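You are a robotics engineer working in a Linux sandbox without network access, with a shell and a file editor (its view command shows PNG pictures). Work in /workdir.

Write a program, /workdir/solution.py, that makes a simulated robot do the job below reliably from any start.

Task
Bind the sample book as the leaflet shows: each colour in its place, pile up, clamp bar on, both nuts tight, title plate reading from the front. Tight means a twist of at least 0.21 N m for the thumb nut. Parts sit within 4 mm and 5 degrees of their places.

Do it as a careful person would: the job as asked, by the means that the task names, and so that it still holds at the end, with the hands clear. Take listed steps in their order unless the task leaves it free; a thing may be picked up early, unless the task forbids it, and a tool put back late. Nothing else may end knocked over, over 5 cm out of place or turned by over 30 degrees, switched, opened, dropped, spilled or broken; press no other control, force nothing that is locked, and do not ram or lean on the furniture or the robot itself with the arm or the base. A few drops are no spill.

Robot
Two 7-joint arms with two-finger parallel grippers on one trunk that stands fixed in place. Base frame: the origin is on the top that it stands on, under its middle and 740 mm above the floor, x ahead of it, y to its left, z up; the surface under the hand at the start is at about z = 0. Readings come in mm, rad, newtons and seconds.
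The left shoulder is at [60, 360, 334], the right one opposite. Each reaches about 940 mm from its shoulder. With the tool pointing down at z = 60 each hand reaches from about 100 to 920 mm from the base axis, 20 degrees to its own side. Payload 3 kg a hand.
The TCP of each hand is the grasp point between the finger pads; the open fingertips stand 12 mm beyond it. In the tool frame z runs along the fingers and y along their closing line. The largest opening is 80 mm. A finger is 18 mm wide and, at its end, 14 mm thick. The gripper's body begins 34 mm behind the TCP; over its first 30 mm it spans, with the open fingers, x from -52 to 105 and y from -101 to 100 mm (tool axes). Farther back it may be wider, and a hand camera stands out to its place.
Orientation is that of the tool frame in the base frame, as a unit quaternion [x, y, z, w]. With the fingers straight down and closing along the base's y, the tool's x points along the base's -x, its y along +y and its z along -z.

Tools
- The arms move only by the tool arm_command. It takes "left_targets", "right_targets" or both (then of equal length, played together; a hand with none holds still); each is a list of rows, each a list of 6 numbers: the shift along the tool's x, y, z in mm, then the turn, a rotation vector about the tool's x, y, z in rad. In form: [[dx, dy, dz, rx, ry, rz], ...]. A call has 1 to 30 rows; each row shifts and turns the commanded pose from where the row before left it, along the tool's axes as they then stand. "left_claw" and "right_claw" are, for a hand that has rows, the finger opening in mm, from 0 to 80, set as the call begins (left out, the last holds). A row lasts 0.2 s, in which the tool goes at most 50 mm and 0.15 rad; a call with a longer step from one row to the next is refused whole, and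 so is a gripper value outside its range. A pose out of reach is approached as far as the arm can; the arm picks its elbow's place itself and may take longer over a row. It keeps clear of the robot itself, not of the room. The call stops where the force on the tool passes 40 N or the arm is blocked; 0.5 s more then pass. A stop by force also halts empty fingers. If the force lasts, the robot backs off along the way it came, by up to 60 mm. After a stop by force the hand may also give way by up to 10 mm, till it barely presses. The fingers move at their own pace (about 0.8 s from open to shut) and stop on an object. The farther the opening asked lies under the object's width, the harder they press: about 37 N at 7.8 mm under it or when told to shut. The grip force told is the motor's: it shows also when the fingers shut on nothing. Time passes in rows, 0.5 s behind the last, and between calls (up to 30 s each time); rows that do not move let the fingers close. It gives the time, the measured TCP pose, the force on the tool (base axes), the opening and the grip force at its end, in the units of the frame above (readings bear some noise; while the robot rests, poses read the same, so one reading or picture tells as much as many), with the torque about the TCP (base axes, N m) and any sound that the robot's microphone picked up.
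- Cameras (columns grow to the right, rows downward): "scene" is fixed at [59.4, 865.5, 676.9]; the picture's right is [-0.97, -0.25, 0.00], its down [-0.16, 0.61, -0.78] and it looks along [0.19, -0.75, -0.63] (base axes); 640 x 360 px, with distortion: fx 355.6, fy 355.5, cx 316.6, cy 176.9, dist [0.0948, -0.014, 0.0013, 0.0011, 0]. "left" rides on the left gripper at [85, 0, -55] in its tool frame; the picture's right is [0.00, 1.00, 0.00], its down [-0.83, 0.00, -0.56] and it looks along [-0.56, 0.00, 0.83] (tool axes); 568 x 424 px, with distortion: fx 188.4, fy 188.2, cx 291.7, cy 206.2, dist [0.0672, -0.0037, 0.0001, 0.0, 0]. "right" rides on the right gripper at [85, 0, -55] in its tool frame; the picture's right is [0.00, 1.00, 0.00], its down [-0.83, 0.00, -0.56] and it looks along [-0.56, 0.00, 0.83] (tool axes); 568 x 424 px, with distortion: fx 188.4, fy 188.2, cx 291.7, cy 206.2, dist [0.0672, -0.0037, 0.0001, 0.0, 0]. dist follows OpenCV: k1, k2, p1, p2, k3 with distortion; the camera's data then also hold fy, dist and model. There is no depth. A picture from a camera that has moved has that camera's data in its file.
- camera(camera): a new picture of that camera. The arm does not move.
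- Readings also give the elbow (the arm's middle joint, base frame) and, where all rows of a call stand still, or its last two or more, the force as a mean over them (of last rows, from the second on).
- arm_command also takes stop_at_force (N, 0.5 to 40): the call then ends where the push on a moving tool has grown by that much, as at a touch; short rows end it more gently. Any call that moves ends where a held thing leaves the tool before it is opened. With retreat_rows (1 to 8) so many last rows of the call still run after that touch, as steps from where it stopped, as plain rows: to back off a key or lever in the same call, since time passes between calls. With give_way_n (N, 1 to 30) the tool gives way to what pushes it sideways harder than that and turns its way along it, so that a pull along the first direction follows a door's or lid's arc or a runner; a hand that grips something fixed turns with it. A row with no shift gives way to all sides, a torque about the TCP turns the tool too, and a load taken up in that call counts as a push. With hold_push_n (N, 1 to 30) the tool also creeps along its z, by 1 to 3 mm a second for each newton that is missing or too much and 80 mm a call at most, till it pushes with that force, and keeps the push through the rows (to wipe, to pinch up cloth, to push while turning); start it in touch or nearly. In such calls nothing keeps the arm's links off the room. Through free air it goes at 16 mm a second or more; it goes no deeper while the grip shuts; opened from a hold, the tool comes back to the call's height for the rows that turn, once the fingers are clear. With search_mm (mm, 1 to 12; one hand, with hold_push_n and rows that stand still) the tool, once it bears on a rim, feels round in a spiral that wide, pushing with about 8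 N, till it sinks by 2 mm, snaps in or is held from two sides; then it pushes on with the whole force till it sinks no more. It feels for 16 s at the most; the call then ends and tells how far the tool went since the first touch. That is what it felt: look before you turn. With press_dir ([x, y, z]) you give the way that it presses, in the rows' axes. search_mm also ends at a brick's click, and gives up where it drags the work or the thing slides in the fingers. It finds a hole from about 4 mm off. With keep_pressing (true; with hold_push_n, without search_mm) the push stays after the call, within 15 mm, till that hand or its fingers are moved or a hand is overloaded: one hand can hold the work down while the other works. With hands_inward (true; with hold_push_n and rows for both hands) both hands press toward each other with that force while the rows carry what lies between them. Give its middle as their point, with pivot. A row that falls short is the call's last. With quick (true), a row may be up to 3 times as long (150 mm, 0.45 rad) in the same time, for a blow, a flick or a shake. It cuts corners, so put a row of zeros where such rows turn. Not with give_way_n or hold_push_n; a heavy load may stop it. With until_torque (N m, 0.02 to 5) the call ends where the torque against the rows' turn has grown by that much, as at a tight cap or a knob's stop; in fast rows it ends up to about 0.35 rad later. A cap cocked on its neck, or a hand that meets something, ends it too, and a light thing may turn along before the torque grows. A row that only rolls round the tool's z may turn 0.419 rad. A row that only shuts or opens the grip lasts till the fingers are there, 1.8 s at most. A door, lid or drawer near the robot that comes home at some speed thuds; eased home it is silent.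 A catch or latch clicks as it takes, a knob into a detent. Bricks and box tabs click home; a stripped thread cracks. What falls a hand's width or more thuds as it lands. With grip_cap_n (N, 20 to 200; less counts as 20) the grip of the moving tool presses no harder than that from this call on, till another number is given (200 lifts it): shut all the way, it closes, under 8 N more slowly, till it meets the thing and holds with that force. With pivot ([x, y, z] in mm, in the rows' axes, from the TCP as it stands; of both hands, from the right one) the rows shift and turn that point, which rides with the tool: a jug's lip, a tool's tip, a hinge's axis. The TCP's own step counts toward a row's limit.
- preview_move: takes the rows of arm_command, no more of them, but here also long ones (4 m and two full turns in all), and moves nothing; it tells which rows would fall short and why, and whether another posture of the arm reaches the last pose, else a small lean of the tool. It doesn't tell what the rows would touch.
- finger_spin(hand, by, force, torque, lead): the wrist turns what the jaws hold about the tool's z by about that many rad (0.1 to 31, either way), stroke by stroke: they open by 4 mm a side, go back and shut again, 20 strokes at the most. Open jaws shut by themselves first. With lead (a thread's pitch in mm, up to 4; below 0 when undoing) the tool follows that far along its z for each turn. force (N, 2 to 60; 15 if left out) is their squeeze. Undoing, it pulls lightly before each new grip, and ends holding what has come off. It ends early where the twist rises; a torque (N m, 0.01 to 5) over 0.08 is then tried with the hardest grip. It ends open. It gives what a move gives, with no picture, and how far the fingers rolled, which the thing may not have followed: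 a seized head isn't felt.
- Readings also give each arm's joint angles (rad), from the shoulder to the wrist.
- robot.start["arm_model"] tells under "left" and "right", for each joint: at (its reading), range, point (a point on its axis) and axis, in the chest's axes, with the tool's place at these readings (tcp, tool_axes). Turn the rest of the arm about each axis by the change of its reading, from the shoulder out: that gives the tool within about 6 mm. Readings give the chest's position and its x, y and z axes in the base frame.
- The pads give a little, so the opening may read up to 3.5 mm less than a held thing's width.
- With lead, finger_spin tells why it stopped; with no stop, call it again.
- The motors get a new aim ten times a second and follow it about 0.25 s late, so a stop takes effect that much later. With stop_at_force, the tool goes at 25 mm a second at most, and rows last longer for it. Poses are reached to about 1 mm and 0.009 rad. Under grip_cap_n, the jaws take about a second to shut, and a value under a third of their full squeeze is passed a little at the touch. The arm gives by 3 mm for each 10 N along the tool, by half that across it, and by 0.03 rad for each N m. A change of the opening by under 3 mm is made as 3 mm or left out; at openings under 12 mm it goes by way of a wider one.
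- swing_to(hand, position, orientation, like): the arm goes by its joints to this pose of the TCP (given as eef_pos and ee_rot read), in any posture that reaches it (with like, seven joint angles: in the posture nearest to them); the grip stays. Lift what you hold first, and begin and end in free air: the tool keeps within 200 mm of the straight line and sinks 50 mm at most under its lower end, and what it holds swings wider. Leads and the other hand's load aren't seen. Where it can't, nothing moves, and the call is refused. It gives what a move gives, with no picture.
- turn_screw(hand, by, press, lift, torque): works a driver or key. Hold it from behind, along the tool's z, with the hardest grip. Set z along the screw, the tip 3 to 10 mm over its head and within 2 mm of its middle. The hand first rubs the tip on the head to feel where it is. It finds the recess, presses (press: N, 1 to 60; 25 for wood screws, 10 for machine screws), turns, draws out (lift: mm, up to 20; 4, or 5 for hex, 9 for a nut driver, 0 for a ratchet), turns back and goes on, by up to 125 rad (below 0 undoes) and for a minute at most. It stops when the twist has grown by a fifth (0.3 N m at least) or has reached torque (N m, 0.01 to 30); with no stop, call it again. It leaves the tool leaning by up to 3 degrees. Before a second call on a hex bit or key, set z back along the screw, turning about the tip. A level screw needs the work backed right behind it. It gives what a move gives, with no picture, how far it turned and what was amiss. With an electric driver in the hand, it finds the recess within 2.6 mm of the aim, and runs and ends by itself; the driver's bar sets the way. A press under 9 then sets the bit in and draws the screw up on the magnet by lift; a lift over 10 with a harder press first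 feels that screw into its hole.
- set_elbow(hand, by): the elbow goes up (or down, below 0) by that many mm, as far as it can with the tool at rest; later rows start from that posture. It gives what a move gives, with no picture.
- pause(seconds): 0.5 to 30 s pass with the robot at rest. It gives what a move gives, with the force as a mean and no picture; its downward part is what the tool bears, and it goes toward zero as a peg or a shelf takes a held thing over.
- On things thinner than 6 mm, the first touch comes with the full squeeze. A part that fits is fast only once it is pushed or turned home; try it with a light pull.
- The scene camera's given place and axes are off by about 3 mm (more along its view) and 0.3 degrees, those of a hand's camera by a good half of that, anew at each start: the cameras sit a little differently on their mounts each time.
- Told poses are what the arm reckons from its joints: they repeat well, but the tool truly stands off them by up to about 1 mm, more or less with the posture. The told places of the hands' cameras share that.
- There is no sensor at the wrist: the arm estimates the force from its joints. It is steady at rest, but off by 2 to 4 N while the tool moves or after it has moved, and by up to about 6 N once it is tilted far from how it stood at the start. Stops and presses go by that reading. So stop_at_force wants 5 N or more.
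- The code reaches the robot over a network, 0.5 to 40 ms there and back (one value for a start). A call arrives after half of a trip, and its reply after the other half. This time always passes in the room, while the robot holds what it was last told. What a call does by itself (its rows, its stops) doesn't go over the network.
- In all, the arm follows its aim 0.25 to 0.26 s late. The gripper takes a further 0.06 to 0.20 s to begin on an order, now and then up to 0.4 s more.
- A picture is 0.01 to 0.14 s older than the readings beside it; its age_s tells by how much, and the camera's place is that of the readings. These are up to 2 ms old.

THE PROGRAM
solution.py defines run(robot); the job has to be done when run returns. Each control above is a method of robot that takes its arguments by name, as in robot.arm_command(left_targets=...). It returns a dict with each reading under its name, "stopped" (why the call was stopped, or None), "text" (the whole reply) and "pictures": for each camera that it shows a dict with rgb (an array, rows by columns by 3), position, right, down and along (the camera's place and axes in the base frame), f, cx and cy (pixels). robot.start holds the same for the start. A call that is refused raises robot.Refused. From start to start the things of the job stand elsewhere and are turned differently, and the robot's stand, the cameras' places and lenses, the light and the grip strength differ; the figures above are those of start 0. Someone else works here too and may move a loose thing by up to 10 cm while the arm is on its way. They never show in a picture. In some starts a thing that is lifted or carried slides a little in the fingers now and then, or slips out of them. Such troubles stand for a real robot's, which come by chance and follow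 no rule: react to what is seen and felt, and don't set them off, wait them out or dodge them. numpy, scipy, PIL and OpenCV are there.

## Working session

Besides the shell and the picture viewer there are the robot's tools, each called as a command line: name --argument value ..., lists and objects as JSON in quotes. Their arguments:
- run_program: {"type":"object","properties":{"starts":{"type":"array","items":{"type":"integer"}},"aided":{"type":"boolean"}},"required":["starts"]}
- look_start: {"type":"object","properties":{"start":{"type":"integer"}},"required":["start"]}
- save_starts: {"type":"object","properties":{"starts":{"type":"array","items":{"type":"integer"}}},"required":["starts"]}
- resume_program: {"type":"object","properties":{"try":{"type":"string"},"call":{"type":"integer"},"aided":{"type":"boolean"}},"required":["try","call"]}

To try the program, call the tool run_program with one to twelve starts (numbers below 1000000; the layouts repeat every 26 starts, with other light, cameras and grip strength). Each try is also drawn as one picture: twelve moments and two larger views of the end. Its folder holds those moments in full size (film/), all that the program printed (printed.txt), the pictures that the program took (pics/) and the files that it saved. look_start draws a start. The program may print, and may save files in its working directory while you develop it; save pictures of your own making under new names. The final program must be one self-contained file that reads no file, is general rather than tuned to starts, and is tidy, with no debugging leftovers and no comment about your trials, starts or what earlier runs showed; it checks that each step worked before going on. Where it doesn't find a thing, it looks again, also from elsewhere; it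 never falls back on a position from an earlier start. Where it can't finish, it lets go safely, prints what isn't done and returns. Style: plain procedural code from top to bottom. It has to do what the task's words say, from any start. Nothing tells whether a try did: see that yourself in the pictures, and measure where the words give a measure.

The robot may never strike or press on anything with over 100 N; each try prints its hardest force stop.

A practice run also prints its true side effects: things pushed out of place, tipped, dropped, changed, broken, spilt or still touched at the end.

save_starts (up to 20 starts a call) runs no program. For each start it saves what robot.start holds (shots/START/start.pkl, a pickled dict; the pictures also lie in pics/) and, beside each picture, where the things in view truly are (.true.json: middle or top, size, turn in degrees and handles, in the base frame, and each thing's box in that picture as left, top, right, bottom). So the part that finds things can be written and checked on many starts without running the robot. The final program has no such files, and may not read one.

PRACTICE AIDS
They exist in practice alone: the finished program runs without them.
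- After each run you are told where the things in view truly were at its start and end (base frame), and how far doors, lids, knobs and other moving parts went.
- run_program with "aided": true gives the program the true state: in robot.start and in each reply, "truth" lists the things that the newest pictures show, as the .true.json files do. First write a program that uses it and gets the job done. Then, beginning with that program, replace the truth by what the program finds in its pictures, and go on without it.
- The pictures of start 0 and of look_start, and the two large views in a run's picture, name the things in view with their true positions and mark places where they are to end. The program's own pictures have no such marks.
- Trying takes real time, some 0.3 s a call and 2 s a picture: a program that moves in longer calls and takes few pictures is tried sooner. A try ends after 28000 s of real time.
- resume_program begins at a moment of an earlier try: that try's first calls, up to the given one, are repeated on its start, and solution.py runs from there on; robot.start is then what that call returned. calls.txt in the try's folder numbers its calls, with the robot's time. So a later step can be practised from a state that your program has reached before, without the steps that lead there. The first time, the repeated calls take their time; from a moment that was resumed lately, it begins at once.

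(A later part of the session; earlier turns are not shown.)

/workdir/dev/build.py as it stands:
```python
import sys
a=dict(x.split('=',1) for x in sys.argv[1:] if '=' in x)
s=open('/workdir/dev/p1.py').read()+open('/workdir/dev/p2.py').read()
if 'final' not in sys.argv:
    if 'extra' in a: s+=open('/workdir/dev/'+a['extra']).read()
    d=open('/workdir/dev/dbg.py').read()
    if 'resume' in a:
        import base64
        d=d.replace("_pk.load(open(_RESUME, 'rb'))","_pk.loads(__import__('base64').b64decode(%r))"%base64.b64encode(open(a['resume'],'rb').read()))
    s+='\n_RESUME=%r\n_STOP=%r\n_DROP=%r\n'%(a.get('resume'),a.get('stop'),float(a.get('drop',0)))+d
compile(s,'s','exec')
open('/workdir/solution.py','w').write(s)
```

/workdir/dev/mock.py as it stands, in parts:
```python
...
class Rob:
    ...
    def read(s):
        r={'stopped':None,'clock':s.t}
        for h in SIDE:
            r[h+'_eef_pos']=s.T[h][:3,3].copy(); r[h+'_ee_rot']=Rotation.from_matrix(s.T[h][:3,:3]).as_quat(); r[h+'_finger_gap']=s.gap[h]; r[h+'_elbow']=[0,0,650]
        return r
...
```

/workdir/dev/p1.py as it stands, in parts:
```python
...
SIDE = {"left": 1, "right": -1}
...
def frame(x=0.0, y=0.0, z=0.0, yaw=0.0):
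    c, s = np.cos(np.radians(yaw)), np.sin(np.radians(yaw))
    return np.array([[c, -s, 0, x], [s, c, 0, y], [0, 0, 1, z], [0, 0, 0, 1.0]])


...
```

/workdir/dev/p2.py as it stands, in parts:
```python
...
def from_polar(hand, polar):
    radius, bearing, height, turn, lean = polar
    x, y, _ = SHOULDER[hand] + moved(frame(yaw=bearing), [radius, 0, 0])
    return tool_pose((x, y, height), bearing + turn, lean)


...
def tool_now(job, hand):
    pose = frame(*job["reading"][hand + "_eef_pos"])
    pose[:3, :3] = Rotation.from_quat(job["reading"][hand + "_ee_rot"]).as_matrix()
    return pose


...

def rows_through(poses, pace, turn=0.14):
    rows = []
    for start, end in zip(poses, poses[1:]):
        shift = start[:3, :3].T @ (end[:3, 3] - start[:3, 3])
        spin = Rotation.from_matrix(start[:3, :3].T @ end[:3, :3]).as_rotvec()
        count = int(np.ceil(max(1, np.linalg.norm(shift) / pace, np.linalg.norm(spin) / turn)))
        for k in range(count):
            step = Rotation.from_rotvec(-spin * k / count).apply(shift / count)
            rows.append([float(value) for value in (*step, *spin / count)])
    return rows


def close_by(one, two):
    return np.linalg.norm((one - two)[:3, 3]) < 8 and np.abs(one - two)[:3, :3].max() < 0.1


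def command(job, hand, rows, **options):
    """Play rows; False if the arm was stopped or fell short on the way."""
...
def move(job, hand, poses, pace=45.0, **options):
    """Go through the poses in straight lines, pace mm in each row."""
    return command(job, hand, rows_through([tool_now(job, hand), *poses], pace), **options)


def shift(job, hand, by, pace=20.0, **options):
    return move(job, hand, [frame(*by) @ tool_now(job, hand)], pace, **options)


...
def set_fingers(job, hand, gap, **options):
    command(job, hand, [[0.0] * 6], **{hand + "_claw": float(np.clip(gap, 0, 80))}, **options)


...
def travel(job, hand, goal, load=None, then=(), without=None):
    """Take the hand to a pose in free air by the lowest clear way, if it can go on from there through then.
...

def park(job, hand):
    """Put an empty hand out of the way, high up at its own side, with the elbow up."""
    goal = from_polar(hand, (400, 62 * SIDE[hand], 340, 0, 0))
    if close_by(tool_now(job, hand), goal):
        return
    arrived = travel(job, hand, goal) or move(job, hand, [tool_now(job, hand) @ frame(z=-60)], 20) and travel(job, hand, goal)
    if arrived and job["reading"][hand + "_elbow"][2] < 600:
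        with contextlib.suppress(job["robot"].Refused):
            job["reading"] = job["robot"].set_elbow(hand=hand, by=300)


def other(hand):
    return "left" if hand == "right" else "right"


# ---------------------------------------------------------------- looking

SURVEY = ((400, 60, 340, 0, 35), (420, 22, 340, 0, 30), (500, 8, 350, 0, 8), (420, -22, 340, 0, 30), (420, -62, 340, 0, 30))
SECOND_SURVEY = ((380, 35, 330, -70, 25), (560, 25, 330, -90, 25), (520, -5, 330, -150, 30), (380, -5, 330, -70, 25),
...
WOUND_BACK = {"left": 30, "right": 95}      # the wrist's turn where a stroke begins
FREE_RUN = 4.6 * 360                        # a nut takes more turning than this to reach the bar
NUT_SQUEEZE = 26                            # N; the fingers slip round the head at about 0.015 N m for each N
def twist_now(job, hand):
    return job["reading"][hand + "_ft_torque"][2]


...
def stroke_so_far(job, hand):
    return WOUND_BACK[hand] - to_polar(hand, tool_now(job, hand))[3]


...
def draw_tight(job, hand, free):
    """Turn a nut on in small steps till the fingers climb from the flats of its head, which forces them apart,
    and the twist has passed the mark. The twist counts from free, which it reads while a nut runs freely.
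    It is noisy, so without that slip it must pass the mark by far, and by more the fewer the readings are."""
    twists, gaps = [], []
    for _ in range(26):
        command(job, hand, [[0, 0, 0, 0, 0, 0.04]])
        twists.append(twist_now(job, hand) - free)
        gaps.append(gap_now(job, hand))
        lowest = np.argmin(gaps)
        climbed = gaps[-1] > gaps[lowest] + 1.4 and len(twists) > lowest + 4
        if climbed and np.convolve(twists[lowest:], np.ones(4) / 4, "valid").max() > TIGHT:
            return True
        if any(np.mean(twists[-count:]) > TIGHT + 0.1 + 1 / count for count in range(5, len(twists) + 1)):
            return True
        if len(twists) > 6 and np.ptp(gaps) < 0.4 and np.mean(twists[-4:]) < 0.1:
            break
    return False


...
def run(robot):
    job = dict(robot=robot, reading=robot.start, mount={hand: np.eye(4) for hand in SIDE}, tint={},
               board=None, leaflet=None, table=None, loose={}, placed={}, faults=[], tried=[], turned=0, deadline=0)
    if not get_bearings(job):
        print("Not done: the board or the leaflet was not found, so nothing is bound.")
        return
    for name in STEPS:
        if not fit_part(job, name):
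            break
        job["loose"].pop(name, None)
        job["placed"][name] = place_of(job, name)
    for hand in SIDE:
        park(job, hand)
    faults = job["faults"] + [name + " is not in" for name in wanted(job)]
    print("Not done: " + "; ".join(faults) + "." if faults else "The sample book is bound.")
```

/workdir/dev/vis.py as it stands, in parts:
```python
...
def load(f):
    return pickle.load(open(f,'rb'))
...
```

```bash
cd /workdir; cp dev/p2.py dev/p2_047.bak; python3 - <<'E'
p='/workdir/dev/p2.py'; s=open(p).read()
old=s[s.index('def park(job, hand):'):s.index('def other(hand):')]
new='''def park(job, hand):
    """Put an empty hand out of the way, high up at its own side, with the elbow up.
    An arm whose elbow will not rise is swung into the posture that it last had there."""
    goal, robot = from_polar(hand, (400, 62 * SIDE[hand], 340, 0, 0)), job["robot"]
    if close_by(tool_now(job, hand), goal):
        return
    if travel(job, hand, goal) or move(job, hand, [tool_now(job, hand) @ frame(z=-60)], 20) and travel(job, hand, goal):
        with contextlib.suppress(robot.Refused):
            if not elbow_up(job, hand):
                job["reading"] = robot.set_elbow(hand=hand, by=300)
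            if elbow_up(job, hand):
                job["posture"][hand] = list(job["reading"][hand + "_joint angles"])
            elif hand in job["posture"]:
                job["reading"] = robot.swing_to(hand=hand, position=list(job["reading"][hand + "_eef_pos"]),
                                                orientation=list(job["reading"][hand + "_ee_rot"]), like=job["posture"][hand])


'''
s=s.replace(old,new)
s=s.replace('''def rows_through(poses''','''def elbow_up(job, hand):
    return job["reading"][hand + "_elbow"][2] > 600


def rows_through(poses''')
s=s.replace('''mount={hand: np.eye(4) for hand in SIDE}, tint={},
''','''mount={hand: np.eye(4) for hand in SIDE}, tint={}, posture={},
''')
old=s[s.index('    twists, gaps = [], []\n'):s.index('        twists.append(twist_now(job, hand) - free)')]
new='''    twists, gaps = [], []
    for _ in np.arange(stroke_so_far(job, hand), WRIST_PLAY, np.degrees(0.04)):
        if not command(job, hand, [[0, 0, 0, 0, 0, 0.04]]):
            break
'''
s=s.replace(old,new)
s=s.replace("np.ptp(gaps) < 0.4 and","np.ptp(gaps[-12:]) < 0.2 and")
s=s.replace('''FREE_RUN = 4.6''','''WRIST_PLAY = 197                            # how far it can turn from there
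FREE_RUN = 4.6''')
open(p,'w').write(s)
E
diff dev/p2_047.bak dev/p2.py; python3 - <<'E'
import pickle
s=pickle.load(open('/workdir/shots/0/start.pkl','rb')); print([ (k,type(v).__name__) for k,v in s.items()]); print(s.get('left_joint angles'))
E
grep -n "set_elbow\|!! #" runs/047_start113/log.txt | grep -v torque | cut -c1-260 | head -20
```

```text
130a131,134
> def elbow_up(job, hand):
>     return job["reading"][hand + "_elbow"][2] > 600
> 
> 
244,245c248,250
<     """Put an empty hand out of the way, high up at its own side, with the elbow up."""
<     goal = from_polar(hand, (400, 62 * SIDE[hand], 340, 0, 0))
---
>     """Put an empty hand out of the way, high up at its own side, with the elbow up.
>     An arm whose elbow will not rise is swung into the posture that it last had there."""
>     goal, robot = from_polar(hand, (400, 62 * SIDE[hand], 340, 0, 0)), job["robot"]
248,251c253,261
<     arrived = travel(job, hand, goal) or move(job, hand, [tool_now(job, hand) @ frame(z=-60)], 20) and travel(job, hand, goal)
<     if arrived and job["reading"][hand + "_elbow"][2] < 600:
<         with contextlib.suppress(job["robot"].Refused):
<             job["reading"] = job["robot"].set_elbow(hand=hand, by=300)
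---
>     if travel(job, hand, goal) or move(job, hand, [tool_now(job, hand) @ frame(z=-60)], 20) and travel(job, hand, goal):
>         with contextlib.suppress(robot.Refused):
>             if not elbow_up(job, hand):
>                 job["reading"] = robot.set_elbow(hand=hand, by=300)
>             if elbow_up(job, hand):
>                 job["posture"][hand] = list(job["reading"][hand + "_joint angles"])
>             elif hand in job["posture"]:
>                 job["reading"] = robot.swing_to(hand=hand, position=list(job["reading"][hand + "_eef_pos"]),
>                                                 orientation=list(job["reading"][hand + "_ee_rot"]), like=job["posture"][hand])
971a982
> WRIST_PLAY = 197                            # how far it can turn from there
1006,1007c1017,1019
<     for _ in range(26):
<         command(job, hand, [[0, 0, 0, 0, 0, 0.04]])
---
>     for _ in np.arange(stroke_so_far(job, hand), WRIST_PLAY, np.degrees(0.04)):
>         if not command(job, hand, [[0, 0, 0, 0, 0, 0.04]]):
>             break
1016c1028
<         if len(twists) > 6 and np.ptp(gaps) < 0.4 and np.mean(twists[-4:]) < 0.1:
---
>         if len(twists) > 6 and np.ptp(gaps[-12:]) < 0.2 and np.mean(twists[-4:]) < 0.1:
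1089c1101
<     job = dict(robot=robot, reading=robot.start, mount={hand: np.eye(4) for hand in SIDE}, tint={},
---
>     job = dict(robot=robot, reading=robot.start, mount={hand: np.eye(4) for hand in SIDE}, tint={}, posture={},
[('stopped', 'NoneType'), ('text', 'str'), ('clock', 'float'), ('left_eef_pos', 'list'), ('left_ee_rot', 'list'), ('left_wrist_force', 'list'), ('left_ft_torque', 'list'), ('left_finger_gap', 'float'), ('left_grip_force', 'float'), ('left_joint angles', 'list'), ('left_elbow', 'list'), ('right_eef_pos', 'list'), ('right_ee_rot', 'list'), ('right_wrist_force', 'list'), ('right_ft_torque', 'list'), ('right_finger_gap', 'float'), ('right_grip_force', 'float'), ('right_joint angles', 'list'), ('right_elbow', 'list'), ('chest position', 'list'), ('chest axes', 'list'), ('pictures', 'dict'), ('arm_model', 'dict')]
[0.426, 0.513, 0.04, 1.44, -0.023, 1.187, 0.471]
162:  !! #244 t410 (248.20,-711.20,343.90)  chest axes: [[1.0, 0.0, 0.0], [0.0, 1.0, 0.0], [0.0, 0.0, 1.0]]
272:   !! #352 t623 (250.50,-713.50,336.80)  chest axes: [[1.0, 0.0, 0.0], [0.0, 1.0, 0.0], [0.0, 0.0, 1.0]]
316:  !! #385 t690 (249.70,-713.20,336.90)  chest axes: [[1.0, 0.0, 0.0], [0.0, 1.0, 0.0], [0.0, 0.0, 1.0]]
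359:  !! #441 t772 (249.60,-713.10,337.40)  chest axes: [[1.0, -0.0001, 0.0], [0.0001, 1.0, 0.0], [0.0, 0.0, 1.0]]
488:  !! #770 t1270 (249.60,-713.30,340.80)  chest axes: [[1.0, 0.0, 0.0], [0.0, 1.0, 0.0], [0.0, 0.0, 1.0]]
492:  !! #783 t1290 (304.40,-345.40,86.80) row 6 (left hand): the held thing left the tool 
499:  !! #795 t1311 (247.40,-712.40,341.70)  chest axes: [[1.0, 0.0, 0.0], [0.0, 1.0, 0.0], [0.0, 0.0, 1.0]]
```

```bash
cd /workdir; cat > dev/x13.py <<'E'


def run(robot):
    job = dict(robot=robot, reading=robot.start, mount={hand: np.eye(4) for hand in SIDE}, tint={}, posture={},
               board=None, leaflet=None, table=None, loose={}, placed={}, faults=[], tried=[], turned=0, deadline=1e9)
    _D['job'] = job
    for hand in SIDE:
        x, _, z = tool_now(job, hand)[:3, 3]
        shift(job, hand, (0, 0, max(380 - z, 0)), 40)
        shift(job, hand, (min(520 - x, 0), 0, 0), 40)
        set_fingers(job, hand, 80)
    for hand in ("left", "right", "left"):
        park(job, hand)
    def show(tag, hand):
        r = job['reading']; print(tag, hand, np.round(r[hand + '_joint angles'], 2), r[hand + '_elbow'], r[hand + '_eef_pos'], r['clock'], r['stopped'])
    print(job['posture'])
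    for hand, bad in (('right', [-2.85, 1.15, 2.1, 2.43, -0.92, 1.56, 0.77]), ('left', [-2.85, 1.15, 2.1, 2.43, -0.92, 1.56, 0.77]),
                      ('left', [2.85, 1.15, -2.1, 2.43, 0.92, 1.56, -0.77])):
        show('parked', hand)
        r = job['reading']
        try:
            job['reading'] = robot.swing_to(hand=hand, position=r[hand + '_eef_pos'], orientation=r[hand + '_ee_rot'], like=bad)
        except robot.Refused as e:
            print('refused', e); continue
        show('bad', hand)
        shift(job, hand, (0, 0, -30))
        park(job, hand)
        show('after', hand)
E
python3 dev/build.py extra=x13.py
```

```text
(no output)
```

run_program --starts '[113]' --aided true

```text
start 113: the program ran to its end; ended at 48 s after 26 calls; force stops 0; side effects: none; picture: runs/048_start113/film.png
truly, at the start (base frame, mm): grey swatch middle [430.0, -87.0, 5.0], turned -87.0 degrees; brown swatch middle [404.0, 248.0, 5.0], turned -100.0 degrees; red swatch middle [438.0, 342.0, 5.0], turned -85.0 degrees; blue swatch middle [424.0, -170.0, 5.0], turned -92.0 degrees; beige swatch middle [563.0, -321.0, 5.0], turned 5.0 degrees; orange swatch middle [469.0, 461.0, 5.0], turned -62.0 degrees; green swatch middle [179.0, -224.0, 5.0], turned 60.0 degrees; purple swatch middle [198.0, 341.0, 5.0], turned -23.0 degrees; black swatch middle [293.0, 477.0, 5.0], turned 117.0 degrees; yellow swatch middle [287.0, -125.0, 5.0], turned -177.0 degrees; clamp bar middle [274.0, 582.0, 5.0], turned 172.0 degrees; title plate middle [304.0, -346.0, 7.0], turned -68.0 degrees; thumb nut middle [276.0, 305.0, 8.0], turned -172.0 degrees; thumb nut middle [385.0, -235.0, 8.0], turned 0.0 degrees; leaflet middle [629.0, 85.0,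 133.0], turned -90.0 degrees; sample board middle [340.0, 85.0, 39.0], turned -90.0 degrees
truly, at the end (base frame, mm): grey swatch middle [430.0, -87.0, 5.0], turned -87.0 degrees; brown swatch middle [404.0, 248.0, 5.0], turned -100.0 degrees; red swatch middle [438.0, 342.0, 5.0], turned -85.0 degrees; blue swatch middle [424.0, -170.0, 5.0], turned -92.0 degrees; beige swatch middle [563.0, -321.0, 5.0], turned 5.0 degrees; orange swatch middle [469.0, 461.0, 5.0], turned -62.0 degrees; green swatch middle [179.0, -224.0, 5.0], turned 60.0 degrees; purple swatch middle [198.0, 341.0, 5.0], turned -23.0 degrees; black swatch middle [293.0, 477.0, 5.0], turned 117.0 degrees; yellow swatch middle [287.0, -125.0, 5.0], turned -177.0 degrees; clamp bar middle [274.0, 582.0, 5.0], turned 172.0 degrees; title plate middle [304.0, -346.0, 7.0], turned -68.0 degrees; thumb nut middle [276.0, 305.0, 8.0], turned -172.0 degrees; thumb nut middle [385.0, -235.0, 8.0], turned 0.0 degrees
{'left': [-0.473, -0.543, -0.555, 2.508, -0.304, 1.124, 0.251], 'right': [-0.592, -0.51, -0.447, 2.51, -0.237, 1.108, 0.197]}
parked right [-0.59 -0.51 -0.45  2.51 -0.24  1.11  0.2 ] [-33.9, -340.1, 646.1] [248.5, -713.1, 340.4] 13.4 None
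bad right [-2.86  1.15  2.1   2.43 -0.91  1.56  0.77] [-181.0, -505.2, 501.0] [248.6, -713.2, 340.6] 18.9 None
after right [-0.6  -0.51 -0.44  2.51 -0.24  1.1   0.2 ] [-33.0, -338.2, 646.0] [247.6, -713.6, 340.3] 27.2 None
parked left [-0.48 -0.54 -0.56  2.51 -0.3   1.13  0.25] [-52.4, 352.2, 640.9] [247.6, 713.3, 340.4] 27.2 None
bad left [-2.86  1.16  2.1   2.43 -0.91  1.56  0.77] [-182.1, 505.0, 497.8] [247.5, 713.0, 340.4] 33.0 None
after left [-0.48 -0.53 -0.54  2.5  -0.3   1.13  0.24] [-48.0, 351.1, 641.9] [248.2, 713.4, 340.2] 41.8 None
parked left [-0.48 -0.53 -0.54  2.5  -0.3   1.13  0.24] [-48.0, 351.1, 641.9] [248.2, 713.4, 340.2] 41.8 None
bad left [ 1.23  0.64 -2.4   2.49  0.44  1.18 -0.38] [160.0, 247.9, 624.1] [248.6, 713.4, 340.6] 46.3 None
after left [ 1.21  0.64 -2.38  2.49  0.46  1.19 -0.38] [163.1, 247.8, 623.0] [247.7, 712.7, 340.2] 48.2 None
```

```bash
cd /workdir; python3 - <<'E'
import glob,pickle,numpy as np,collections,os
rows=[]
for d in sorted(glob.glob('runs/0[34]*_start*')):
    fs=sorted(glob.glob(d+'/v0*.pkl'))
    if len(fs)<20: continue
    first={}; allq=[]
    for f in fs[::1]:
        try: v=pickle.load(open(f,'rb'))
        except Exception: continue
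        r=v['r']
        for h,s in (('left',1),('right',-1)):
            p=np.array(r[h+'_eef_pos'])
            if np.linalg.norm(p-[248,713*s,340])<12:
                q=np.array(r[h+'_joint angles']); first.setdefault(h,(q,r[h+'_elbow'][2]))
                allq.append((h,tuple(np.round(q[:3],1)),round(r[h+'_elbow'][2]),round(np.abs(q-first[h][0]).max(),1)))
    print(d[5:], *[(h,np.round(q[:3],1).tolist(),round(e)) for h,(q,e) in first.items()], 'max', max(allq,key=lambda a:a[3]) if allq else None, 'minelbow', min(a[2] for a in allq))
E
```

```text
030_start81 ('right', [-0.6, -0.5, -0.4], 647) ('left', [-0.4, -0.6, -0.6], 634) max ('right', (np.float64(-1.0), np.float64(-0.5), np.float64(-0.1)), 654, np.float64(0.4)) minelbow 599
030_start82 ('right', [-0.4, -0.6, -0.6], 637) ('left', [-0.3, -0.6, -0.7], 634) max ('right', (np.float64(-0.6), np.float64(-0.5), np.float64(-0.4)), 646, np.float64(0.2)) minelbow 620
030_start83 ('right', [-0.5, -0.5, -0.5], 644) ('left', [-0.5, -0.5, -0.5], 641) max ('left', (np.float64(0.1), np.float64(-0.9), np.float64(-1.0)), 567, np.float64(0.6)) minelbow 567
030_start84 ('right', [-0.6, -0.5, -0.5], 645) ('left', [-0.5, -0.5, -0.5], 644) max ('left', (np.float64(0.0), np.float64(-0.8), np.float64(-0.9)), 585, np.float64(0.5)) minelbow 585
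030_start85 ('right', [-0.6, -0.5, -0.4], 647) ('left', [-0.5, -0.5, -0.5], 641) max ('left', (np.float64(0.1), np.float64(-0.9), np.float64(-1.0)), 564, np.float64(0.6)) minelbow 564
030_start86 ('right', [-0.3, -0.6, -0.7], 632) ('left', [-0.8, -0.5, -0.3], 651) max ('left', (np.float64(-2.8), np.float64(1.3), np.float64(2.1)), 450, np.float64(2.4)) minelbow 450
030_start87 ('right', [-0.6, -0.5, -0.5], 646) ('left', [-0.4, -0.6, -0.6], 637) max ('right', (np.float64(-2.7), np.float64(1.3), np.float64(2.1)), 457, np.float64(2.5)) minelbow 440
030_start88 ('right', [-0.8, -0.5, -0.2], 652) ('left', [-0.3, -0.6, -0.7], 631) max ('left', (np.float64(1.3), np.float64(0.6), np.float64(-2.5)), 632, np.float64(1.8)) minelbow 604
030_start89 ('right', [-0.6, -0.5, -0.5], 645) ('left', [-0.3, -0.6, -0.7], 626) max ('left', (np.float64(-1.0), np.float64(-0.5), np.float64(-0.1)), 654, np.float64(0.7)) minelbow 614
030_start90 ('right', [-0.8, -0.5, -0.3], 651) ('left', [-0.3, -0.6, -0.7], 628) max ('right', (np.float64(-1.7), np.float64(-0.5), np.float64(0.5)), 642, np.float64(0.9)) minelbow 486
030_start91 ('right', [-0.3, -0.6, -0.7], 631) ('left', [-0.3, -0.6, -0.7], 632) max ('right', (np.float64(1.4), np.float64(0.6), np.float64(-2.5)), 636, np.float64(1.8)) minelbow 555
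030_start92 ('right', [-0.4, -0.6, -0.7], 634) ('left', [-0.4, -0.6, -0.6], 637) max ('right', (np.float64(-0.5), np.float64(-0.5), np.float64(-0.5)), 642, np.float64(0.2)) minelbow 630
031_start100 ('right', [-0.6, -0.5, -0.5], 645) ('left', [-0.5, -0.5, -0.5], 641) max ('left', (np.float64(-1.6), np.float64(-0.5), np.float64(0.5)), 644, np.float64(1.1)) minelbow 640
031_start101 ('right', [-0.6, -0.5, -0.5], 646) ('left', [-0.5, -0.5, -0.5], 644) max ('right', (np.float64(-1.0), np.float64(-0.5), np.float64(-0.1)), 654, np.float64(0.4)) minelbow 631
031_start102 ('right', [-0.6, -0.5, -0.5], 645) ('left', [-0.5, -0.5, -0.5], 643) max ('right', (np.float64(-2.8), np.float64(1.2), np.float64(2.1)), 500, np.float64(2.6)) minelbow 492
031_start103 ('right', [-0.4, -0.6, -0.6], 636) ('left', [-0.8, -0.5, -0.3], 651) max ('left', (np.float64(-2.8), np.float64(1.2), np.float64(2.1)), 497, np.float64(2.4)) minelbow 497
031_start108 ('right', [-0.4, -0.6, -0.6], 638) ('left', [-0.3, -0.6, -0.7], 632) max ('left', (np.float64(-0.8), np.float64(-0.5), np.float64(-0.3)), 651, np.float64(0.5)) minelbow 625
031_start93 ('right', [-0.6, -0.5, -0.5], 645) ('left', [-0.5, -0.5, -0.5], 643) max ('left', (np.float64(-1.7), np.float64(-0.6), np.float64(0.6)), 638, np.float64(1.2)) minelbow 638
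031_start94 ('right', [-0.6, -0.5, -0.5], 645) ('left', [-0.5, -0.5, -0.5], 643) max ('left', (np.float64(-1.4), np.float64(-0.5), np.float64(0.3)), 651, np.float64(0.9)) minelbow 610
031_start95 ('right', [-0.6, -0.5, -0.5], 644) ('left', [-0.5, -0.5, -0.5], 642) max ('left', (np.float64(-2.8), np.float64(1.2), np.float64(2.1)), 493, np.float64(2.6)) minelbow 493
031_start96 ('right', [-0.4, -0.6, -0.6], 640) ('left', [-0.7, -0.5, -0.4], 649) max ('right', (np.float64(-0.9), np.float64(-0.5), np.float64(-0.2)), 652, np.float64(0.5)) minelbow 633
031_start97 ('right', [-0.8, -0.5, -0.3], 651) ('left', [-0.3, -0.6, -0.7], 632) max ('left', (np.float64(-2.8), np.float64(1.2), np.float64(2.1)), 496, np.float64(2.8)) minelbow 495
031_start98 ('right', [-0.6, -0.5, -0.4], 647) ('left', [-0.5, -0.5, -0.5], 641) max ('right', (np.float64(-0.9), np.float64(-0.5), np.float64(-0.2)), 652, np.float64(0.3)) minelbow 634
031_start99 ('right', [-0.4, -0.6, -0.6], 637) ('left', [-0.6, -0.5, -0.5], 647) max ('right', (np.float64(-2.8), np.float64(1.2), np.float64(2.1)), 496, np.float64(2.7)) minelbow 496
034_start101 ('right', [-0.6, -0.5, -0.5], 646) ('left', [-0.6, -0.5, -0.5], 644) max ('right', (np.float64(-1.1), np.float64(-0.4), np.float64(-0.0)), 655, np.float64(0.5)) minelbow 624
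034_start104 ('right', [-0.6, -0.5, -0.4], 647) ('left', [-0.4, -0.6, -0.6], 638) max ('left', (np.float64(-1.1), np.float64(-0.5), np.float64(0.0)), 654, np.float64(0.7)) minelbow 617
034_start108 ('right', [-0.4, -0.6, -0.6], 638) ('left', [-0.3, -0.6, -0.7], 632) max ('left', (np.float64(-0.7), np.float64(-0.5), np.float64(-0.3)), 650, np.float64(0.4)) minelbow 600
034_start109 ('right', [-0.7, -0.5, -0.4], 649) ('left', [-0.9, -0.5, -0.2], 653) max ('left', (np.float64(-0.2), np.float64(-0.6), np.float64(-0.7)), 626, np.float64(0.6)) minelbow 622
034_start111 ('right', [-0.7, -0.5, -0.4], 649) ('left', [-0.5, -0.5, -0.5], 642) max ('left', (np.float64(-0.9), np.float64(-0.5), np.float64(-0.2)), 652, np.float64(0.4)) minelbow 614
034_start113 ('right', [-0.6, -0.5, -0.4], 646) ('left', [-0.5, -0.5, -0.6], 640) max ('right', (np.float64(-1.2), np.float64(-0.5), np.float64(0.1)), 653, np.float64(0.6)) minelbow 608
034_start119 ('right', [-0.6, -0.5, -0.5], 644) ('left', [-0.6, -0.5, -0.5], 646) max ('left', (np.float64(-2.9), np.float64(1.2), np.float64(2.1)), 499, np.float64(2.6)) minelbow 494
034_start120 ('right', [-0.5, -0.5, -0.5], 644) ('left', [-0.5, -0.5, -0.5], 644) max ('right', (np.float64(-2.9), np.float64(1.2), np.float64(2.1)), 498, np.float64(2.6)) minelbow 498
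034_start125 ('right', [-0.4, -0.6, -0.6], 638) ('left', [-0.6, -0.5, -0.4], 647) max ('right', (np.float64(-2.8), np.float64(1.2), np.float64(2.1)), 498, np.float64(2.7)) minelbow 498
034_start126 ('right', [-0.5, -0.5, -0.5], 644) ('left', [-0.6, -0.5, -0.5], 645) max ('left', (np.float64(-1.1), np.float64(-0.5), np.float64(0.1)), 654, np.float64(0.6)) minelbow 641
034_start129 ('right', [-0.4, -0.6, -0.6], 636) ('left', [-0.7, -0.5, -0.4], 650) max ('left', (np.float64(-2.8), np.float64(1.2), np.float64(2.1)), 496, np.float64(2.5)) minelbow 496
034_start99 ('right', [-0.4, -0.6, -0.6], 638) ('left', [-0.6, -0.5, -0.5], 645) max ('right', (np.float64(-2.8), np.float64(1.2), np.float64(2.1)), 498, np.float64(2.7)) minelbow 497
035_start104 ('right', [-0.6, -0.5, -0.4], 647) ('left', [-0.4, -0.6, -0.6], 638) max ('right', (np.float64(-2.9), np.float64(1.2), np.float64(2.1)), 500, np.float64(2.5)) minelbow 500
035_start113 ('right', [-0.6, -0.5, -0.4], 646) ('left', [-0.5, -0.5, -0.6], 641) max ('left', (np.float64(-2.9), np.float64(1.2), np.float64(2.1)), 497, np.float64(2.6)) minelbow 497
036_start104 ('right', [-0.6, -0.5, -0.4], 647) ('left', [-0.4, -0.6, -0.6], 637) max ('right', (np.float64(-2.8), np.float64(1.2), np.float64(2.1)), 497, np.float64(2.5)) minelbow 497
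036_start109 ('right', [-0.7, -0.5, -0.4], 649) ('left', [-0.9, -0.5, -0.2], 652) max ('right', (np.float64(-1.1), np.float64(-0.5), np.float64(-0.0)), 654, np.float64(0.4)) minelbow 649
037_start104 ('right', [-0.6, -0.5, -0.4], 647) ('left', [-0.4, -0.6, -0.6], 637) max ('right', (np.float64(1.2), np.float64(0.7), np.float64(-2.3)), 616, np.float64(1.9)) minelbow 615
037_start109 ('right', [-0.7, -0.5, -0.4], 649) ('left', [-0.9, -0.5, -0.2], 653) max ('right', (np.float64(-1.0), np.float64(-0.5), np.float64(-0.1)), 654, np.float64(0.3)) minelbow 632
039_start131 ('left', [-0.4, -0.1, -0.6], 654) ('right', [-0.9, -0.5, -0.1], 653) max ('right', (np.float64(-2.8), np.float64(1.2), np.float64(2.1)), 492, np.float64(2.2)) minelbow 492
039_start133 ('right', [-0.7, -0.5, -0.4], 649) ('left', [-0.3, -0.6, -0.7], 628) max ('left', (np.float64(-0.8), np.float64(-0.5), np.float64(-0.3)), 651, np.float64(0.5)) minelbow 622
039_start135 ('right', [-0.6, -0.5, -0.5], 646) ('left', [-0.4, -0.6, -0.6], 638) max ('left', (np.float64(1.7), np.float64(0.5), np.float64(-2.8)), 651, np.float64(2.3)) minelbow 630
039_start138 ('right', [-0.4, -0.6, -0.7], 633) ('left', [-0.5, -0.5, -0.5], 641) max ('left', (np.float64(-1.3), np.float64(-0.5), np.float64(0.2)), 653, np.float64(0.8)) minelbow 633
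041_start131 ('right', [-0.9, -0.5, -0.1], 653) ('left', [-0.5, -0.5, -0.5], 642) max ('right', (np.float64(-2.9), np.float64(1.2), np.float64(2.1)), 494, np.float64(2.2)) minelbow 493
041_start133 ('right', [-0.7, -0.5, -0.4], 649) ('left', [-0.3, -0.6, -0.7], 629) max ('left', (np.float64(-0.6), np.float64(-0.5), np.float64(-0.5)), 645, np.float64(0.3)) minelbow 603
041_start135 ('right', [-0.6, -0.5, -0.5], 645) ('left', [-0.4, -0.6, -0.6], 639) max ('left', (np.float64(1.2), np.float64(0.6), np.float64(-2.4)), 627, np.float64(1.8)) minelbow 627
041_start138 ('right', [-0.3, -0.6, -0.7], 632) ('left', [-0.5, -0.5, -0.6], 640) max ('left', (np.float64(-1.5), np.float64(-0.5), np.float64(0.4)), 647, np.float64(1.1)) minelbow 632
047_start103 ('right', [-0.4, -0.6, -0.6], 636) ('left', [-0.8, -0.5, -0.3], 651) max ('left', (np.float64(-1.5), np.float64(-0.5), np.float64(0.4)), 648, np.float64(0.7)) minelbow 602
047_start104 ('right', [-0.6, -0.5, -0.4], 647) ('left', [-0.4, -0.6, -0.6], 637) max ('left', (np.float64(-0.8), np.float64(-0.5), np.float64(-0.2)), 652, np.float64(0.4)) minelbow 633
047_start111 ('right', [-0.7, -0.5, -0.4], 650) ('left', [-0.5, -0.5, -0.5], 643) max ('left', (np.float64(-1.2), np.float64(-0.5), np.float64(0.1)), 653, np.float64(0.7)) minelbow 641
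047_start113 ('right', [-0.6, -0.5, -0.4], 646) ('left', [-0.5, -0.5, -0.6], 641) max ('right', (np.float64(-2.9), np.float64(1.2), np.float64(2.1)), 495, np.float64(2.6)) minelbow 494
047_start129 ('right', [-0.4, -0.6, -0.6], 635) ('left', [-0.7, -0.5, -0.4], 649) max ('left', (np.float64(-2.8), np.float64(1.2), np.float64(2.1)), 493, np.float64(2.4)) minelbow 493
047_start131 ('right', [-0.9, -0.5, -0.1], 653) ('left', [-0.5, -0.5, -0.5], 642) max ('right', (np.float64(-2.9), np.float64(1.2), np.float64(2.1)), 498, np.float64(2.2)) minelbow 494
047_start96 ('right', [-0.4, -0.5, -0.6], 640) ('left', [-0.7, -0.5, -0.4], 649) max ('left', (np.float64(-2.8), np.float64(1.2), np.float64(2.1)), 494, np.float64(2.5)) minelbow 488
047_start97 ('right', [-0.8, -0.5, -0.3], 651) ('left', [-0.3, -0.6, -0.7], 632) max ('left', (np.float64(-2.9), np.float64(1.1), np.float64(2.1)), 506, np.float64(2.8)) minelbow 495
```

```bash
cd /workdir; python3 - <<'E'
p='/workdir/dev/p2.py'; s=open(p).read()
old=s[s.index('def park(job, hand):'):s.index('def other(hand):')]
new='''def park(job, hand):
    """Put an empty hand out of the way, high up at its own side, with the elbow up.
    An arm that has wound itself into another posture is swung back into the one that it first had there."""
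    goal, robot = from_polar(hand, (400, 62 * SIDE[hand], 340, 0, 0)), job["robot"]
    if close_by(tool_now(job, hand), goal):
        return
    if travel(job, hand, goal) or move(job, hand, [tool_now(job, hand) @ frame(z=-60)], 20) and travel(job, hand, goal):
        with contextlib.suppress(robot.Refused):
            if job["reading"][hand + "_elbow"][2] < 600:
                job["reading"] = robot.set_elbow(hand=hand, by=300)
            position, orientation, joints = (job["reading"][hand + key] for key in ("_eef_pos", "_ee_rot", "_joint angles"))
            posture = job["posture"].setdefault(hand, joints)
            if np.abs(np.subtract(joints, posture)).max() > 1.5:
                job["reading"] = robot.swing_to(hand=hand, position=position, orientation=orientation, like=posture)


'''
s=s.replace(old,new)
s=s.replace('''def elbow_up(job, hand):
    return job["reading"][hand + "_elbow"][2] > 600


''','')
open(p,'w').write(s)
p='/workdir/dev/x13.py'; s=open(p).read()
s=s[:s.index("    def show")]+'''    out = []
    for hand in SIDE:
        for bad in ([-2.85, 1.15, 2.1, 2.43, -0.92, 1.56, 0.77], [1.23, 0.64, -2.4, 2.49, 0.44, 1.18, -0.38]):
            r = job['reading']
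            job['reading'] = robot.swing_to(hand=hand, position=r[hand + '_eef_pos'], orientation=r[hand + '_ee_rot'], like=bad)
            a = job['reading']['stopped'], job['reading'][hand + '_joint angles'][0]
            shift(job, hand, (0, 0, -30))
            park(job, hand)
            out.append((*a, job['reading']['stopped'], job['reading'][hand + '_joint angles'][0]))
    print(out, job['reading']['text'][:200])
'''
open(p,'w').write(s)
E
python3 dev/build.py extra=x13.py; cat dev/sheet.py | head -20; python3 - <<'E'
import cv2,glob,numpy as np
ims=[]
for k in range(26):
    f=glob.glob('/workdir/shots/%d/pics/*scene.png'%k)
    im=cv2.resize(cv2.imread(f[0]),(384,216)) if f else np.zeros((216,384,3),np.uint8)
    cv2.putText(im,str(k),(5,25),0,0.9,(0,0,255),2); ims.append(im)
ims+= [np.zeros_like(ims[0])]*4
cv2.imwrite('/workdir/dev/a.png',np.vstack([np.hstack(ims[i:i+5]) for i in range(0,30,5)]))
E
```

```text
import sys,glob,cv2,vis
run=sys.argv[1]; ims=[]
for n in sys.argv[2:]:
    f=glob.glob('../runs/%s/pics/%03d_*.png'%(run,int(n)))[0]
    im=cv2.imread(f)[:,:,::-1].copy(); cv2.putText(im,n,(5,20),0,0.7,(255,255,0),2); ims.append(im)
vis.save('a.png',vis.tile(ims,3))
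```

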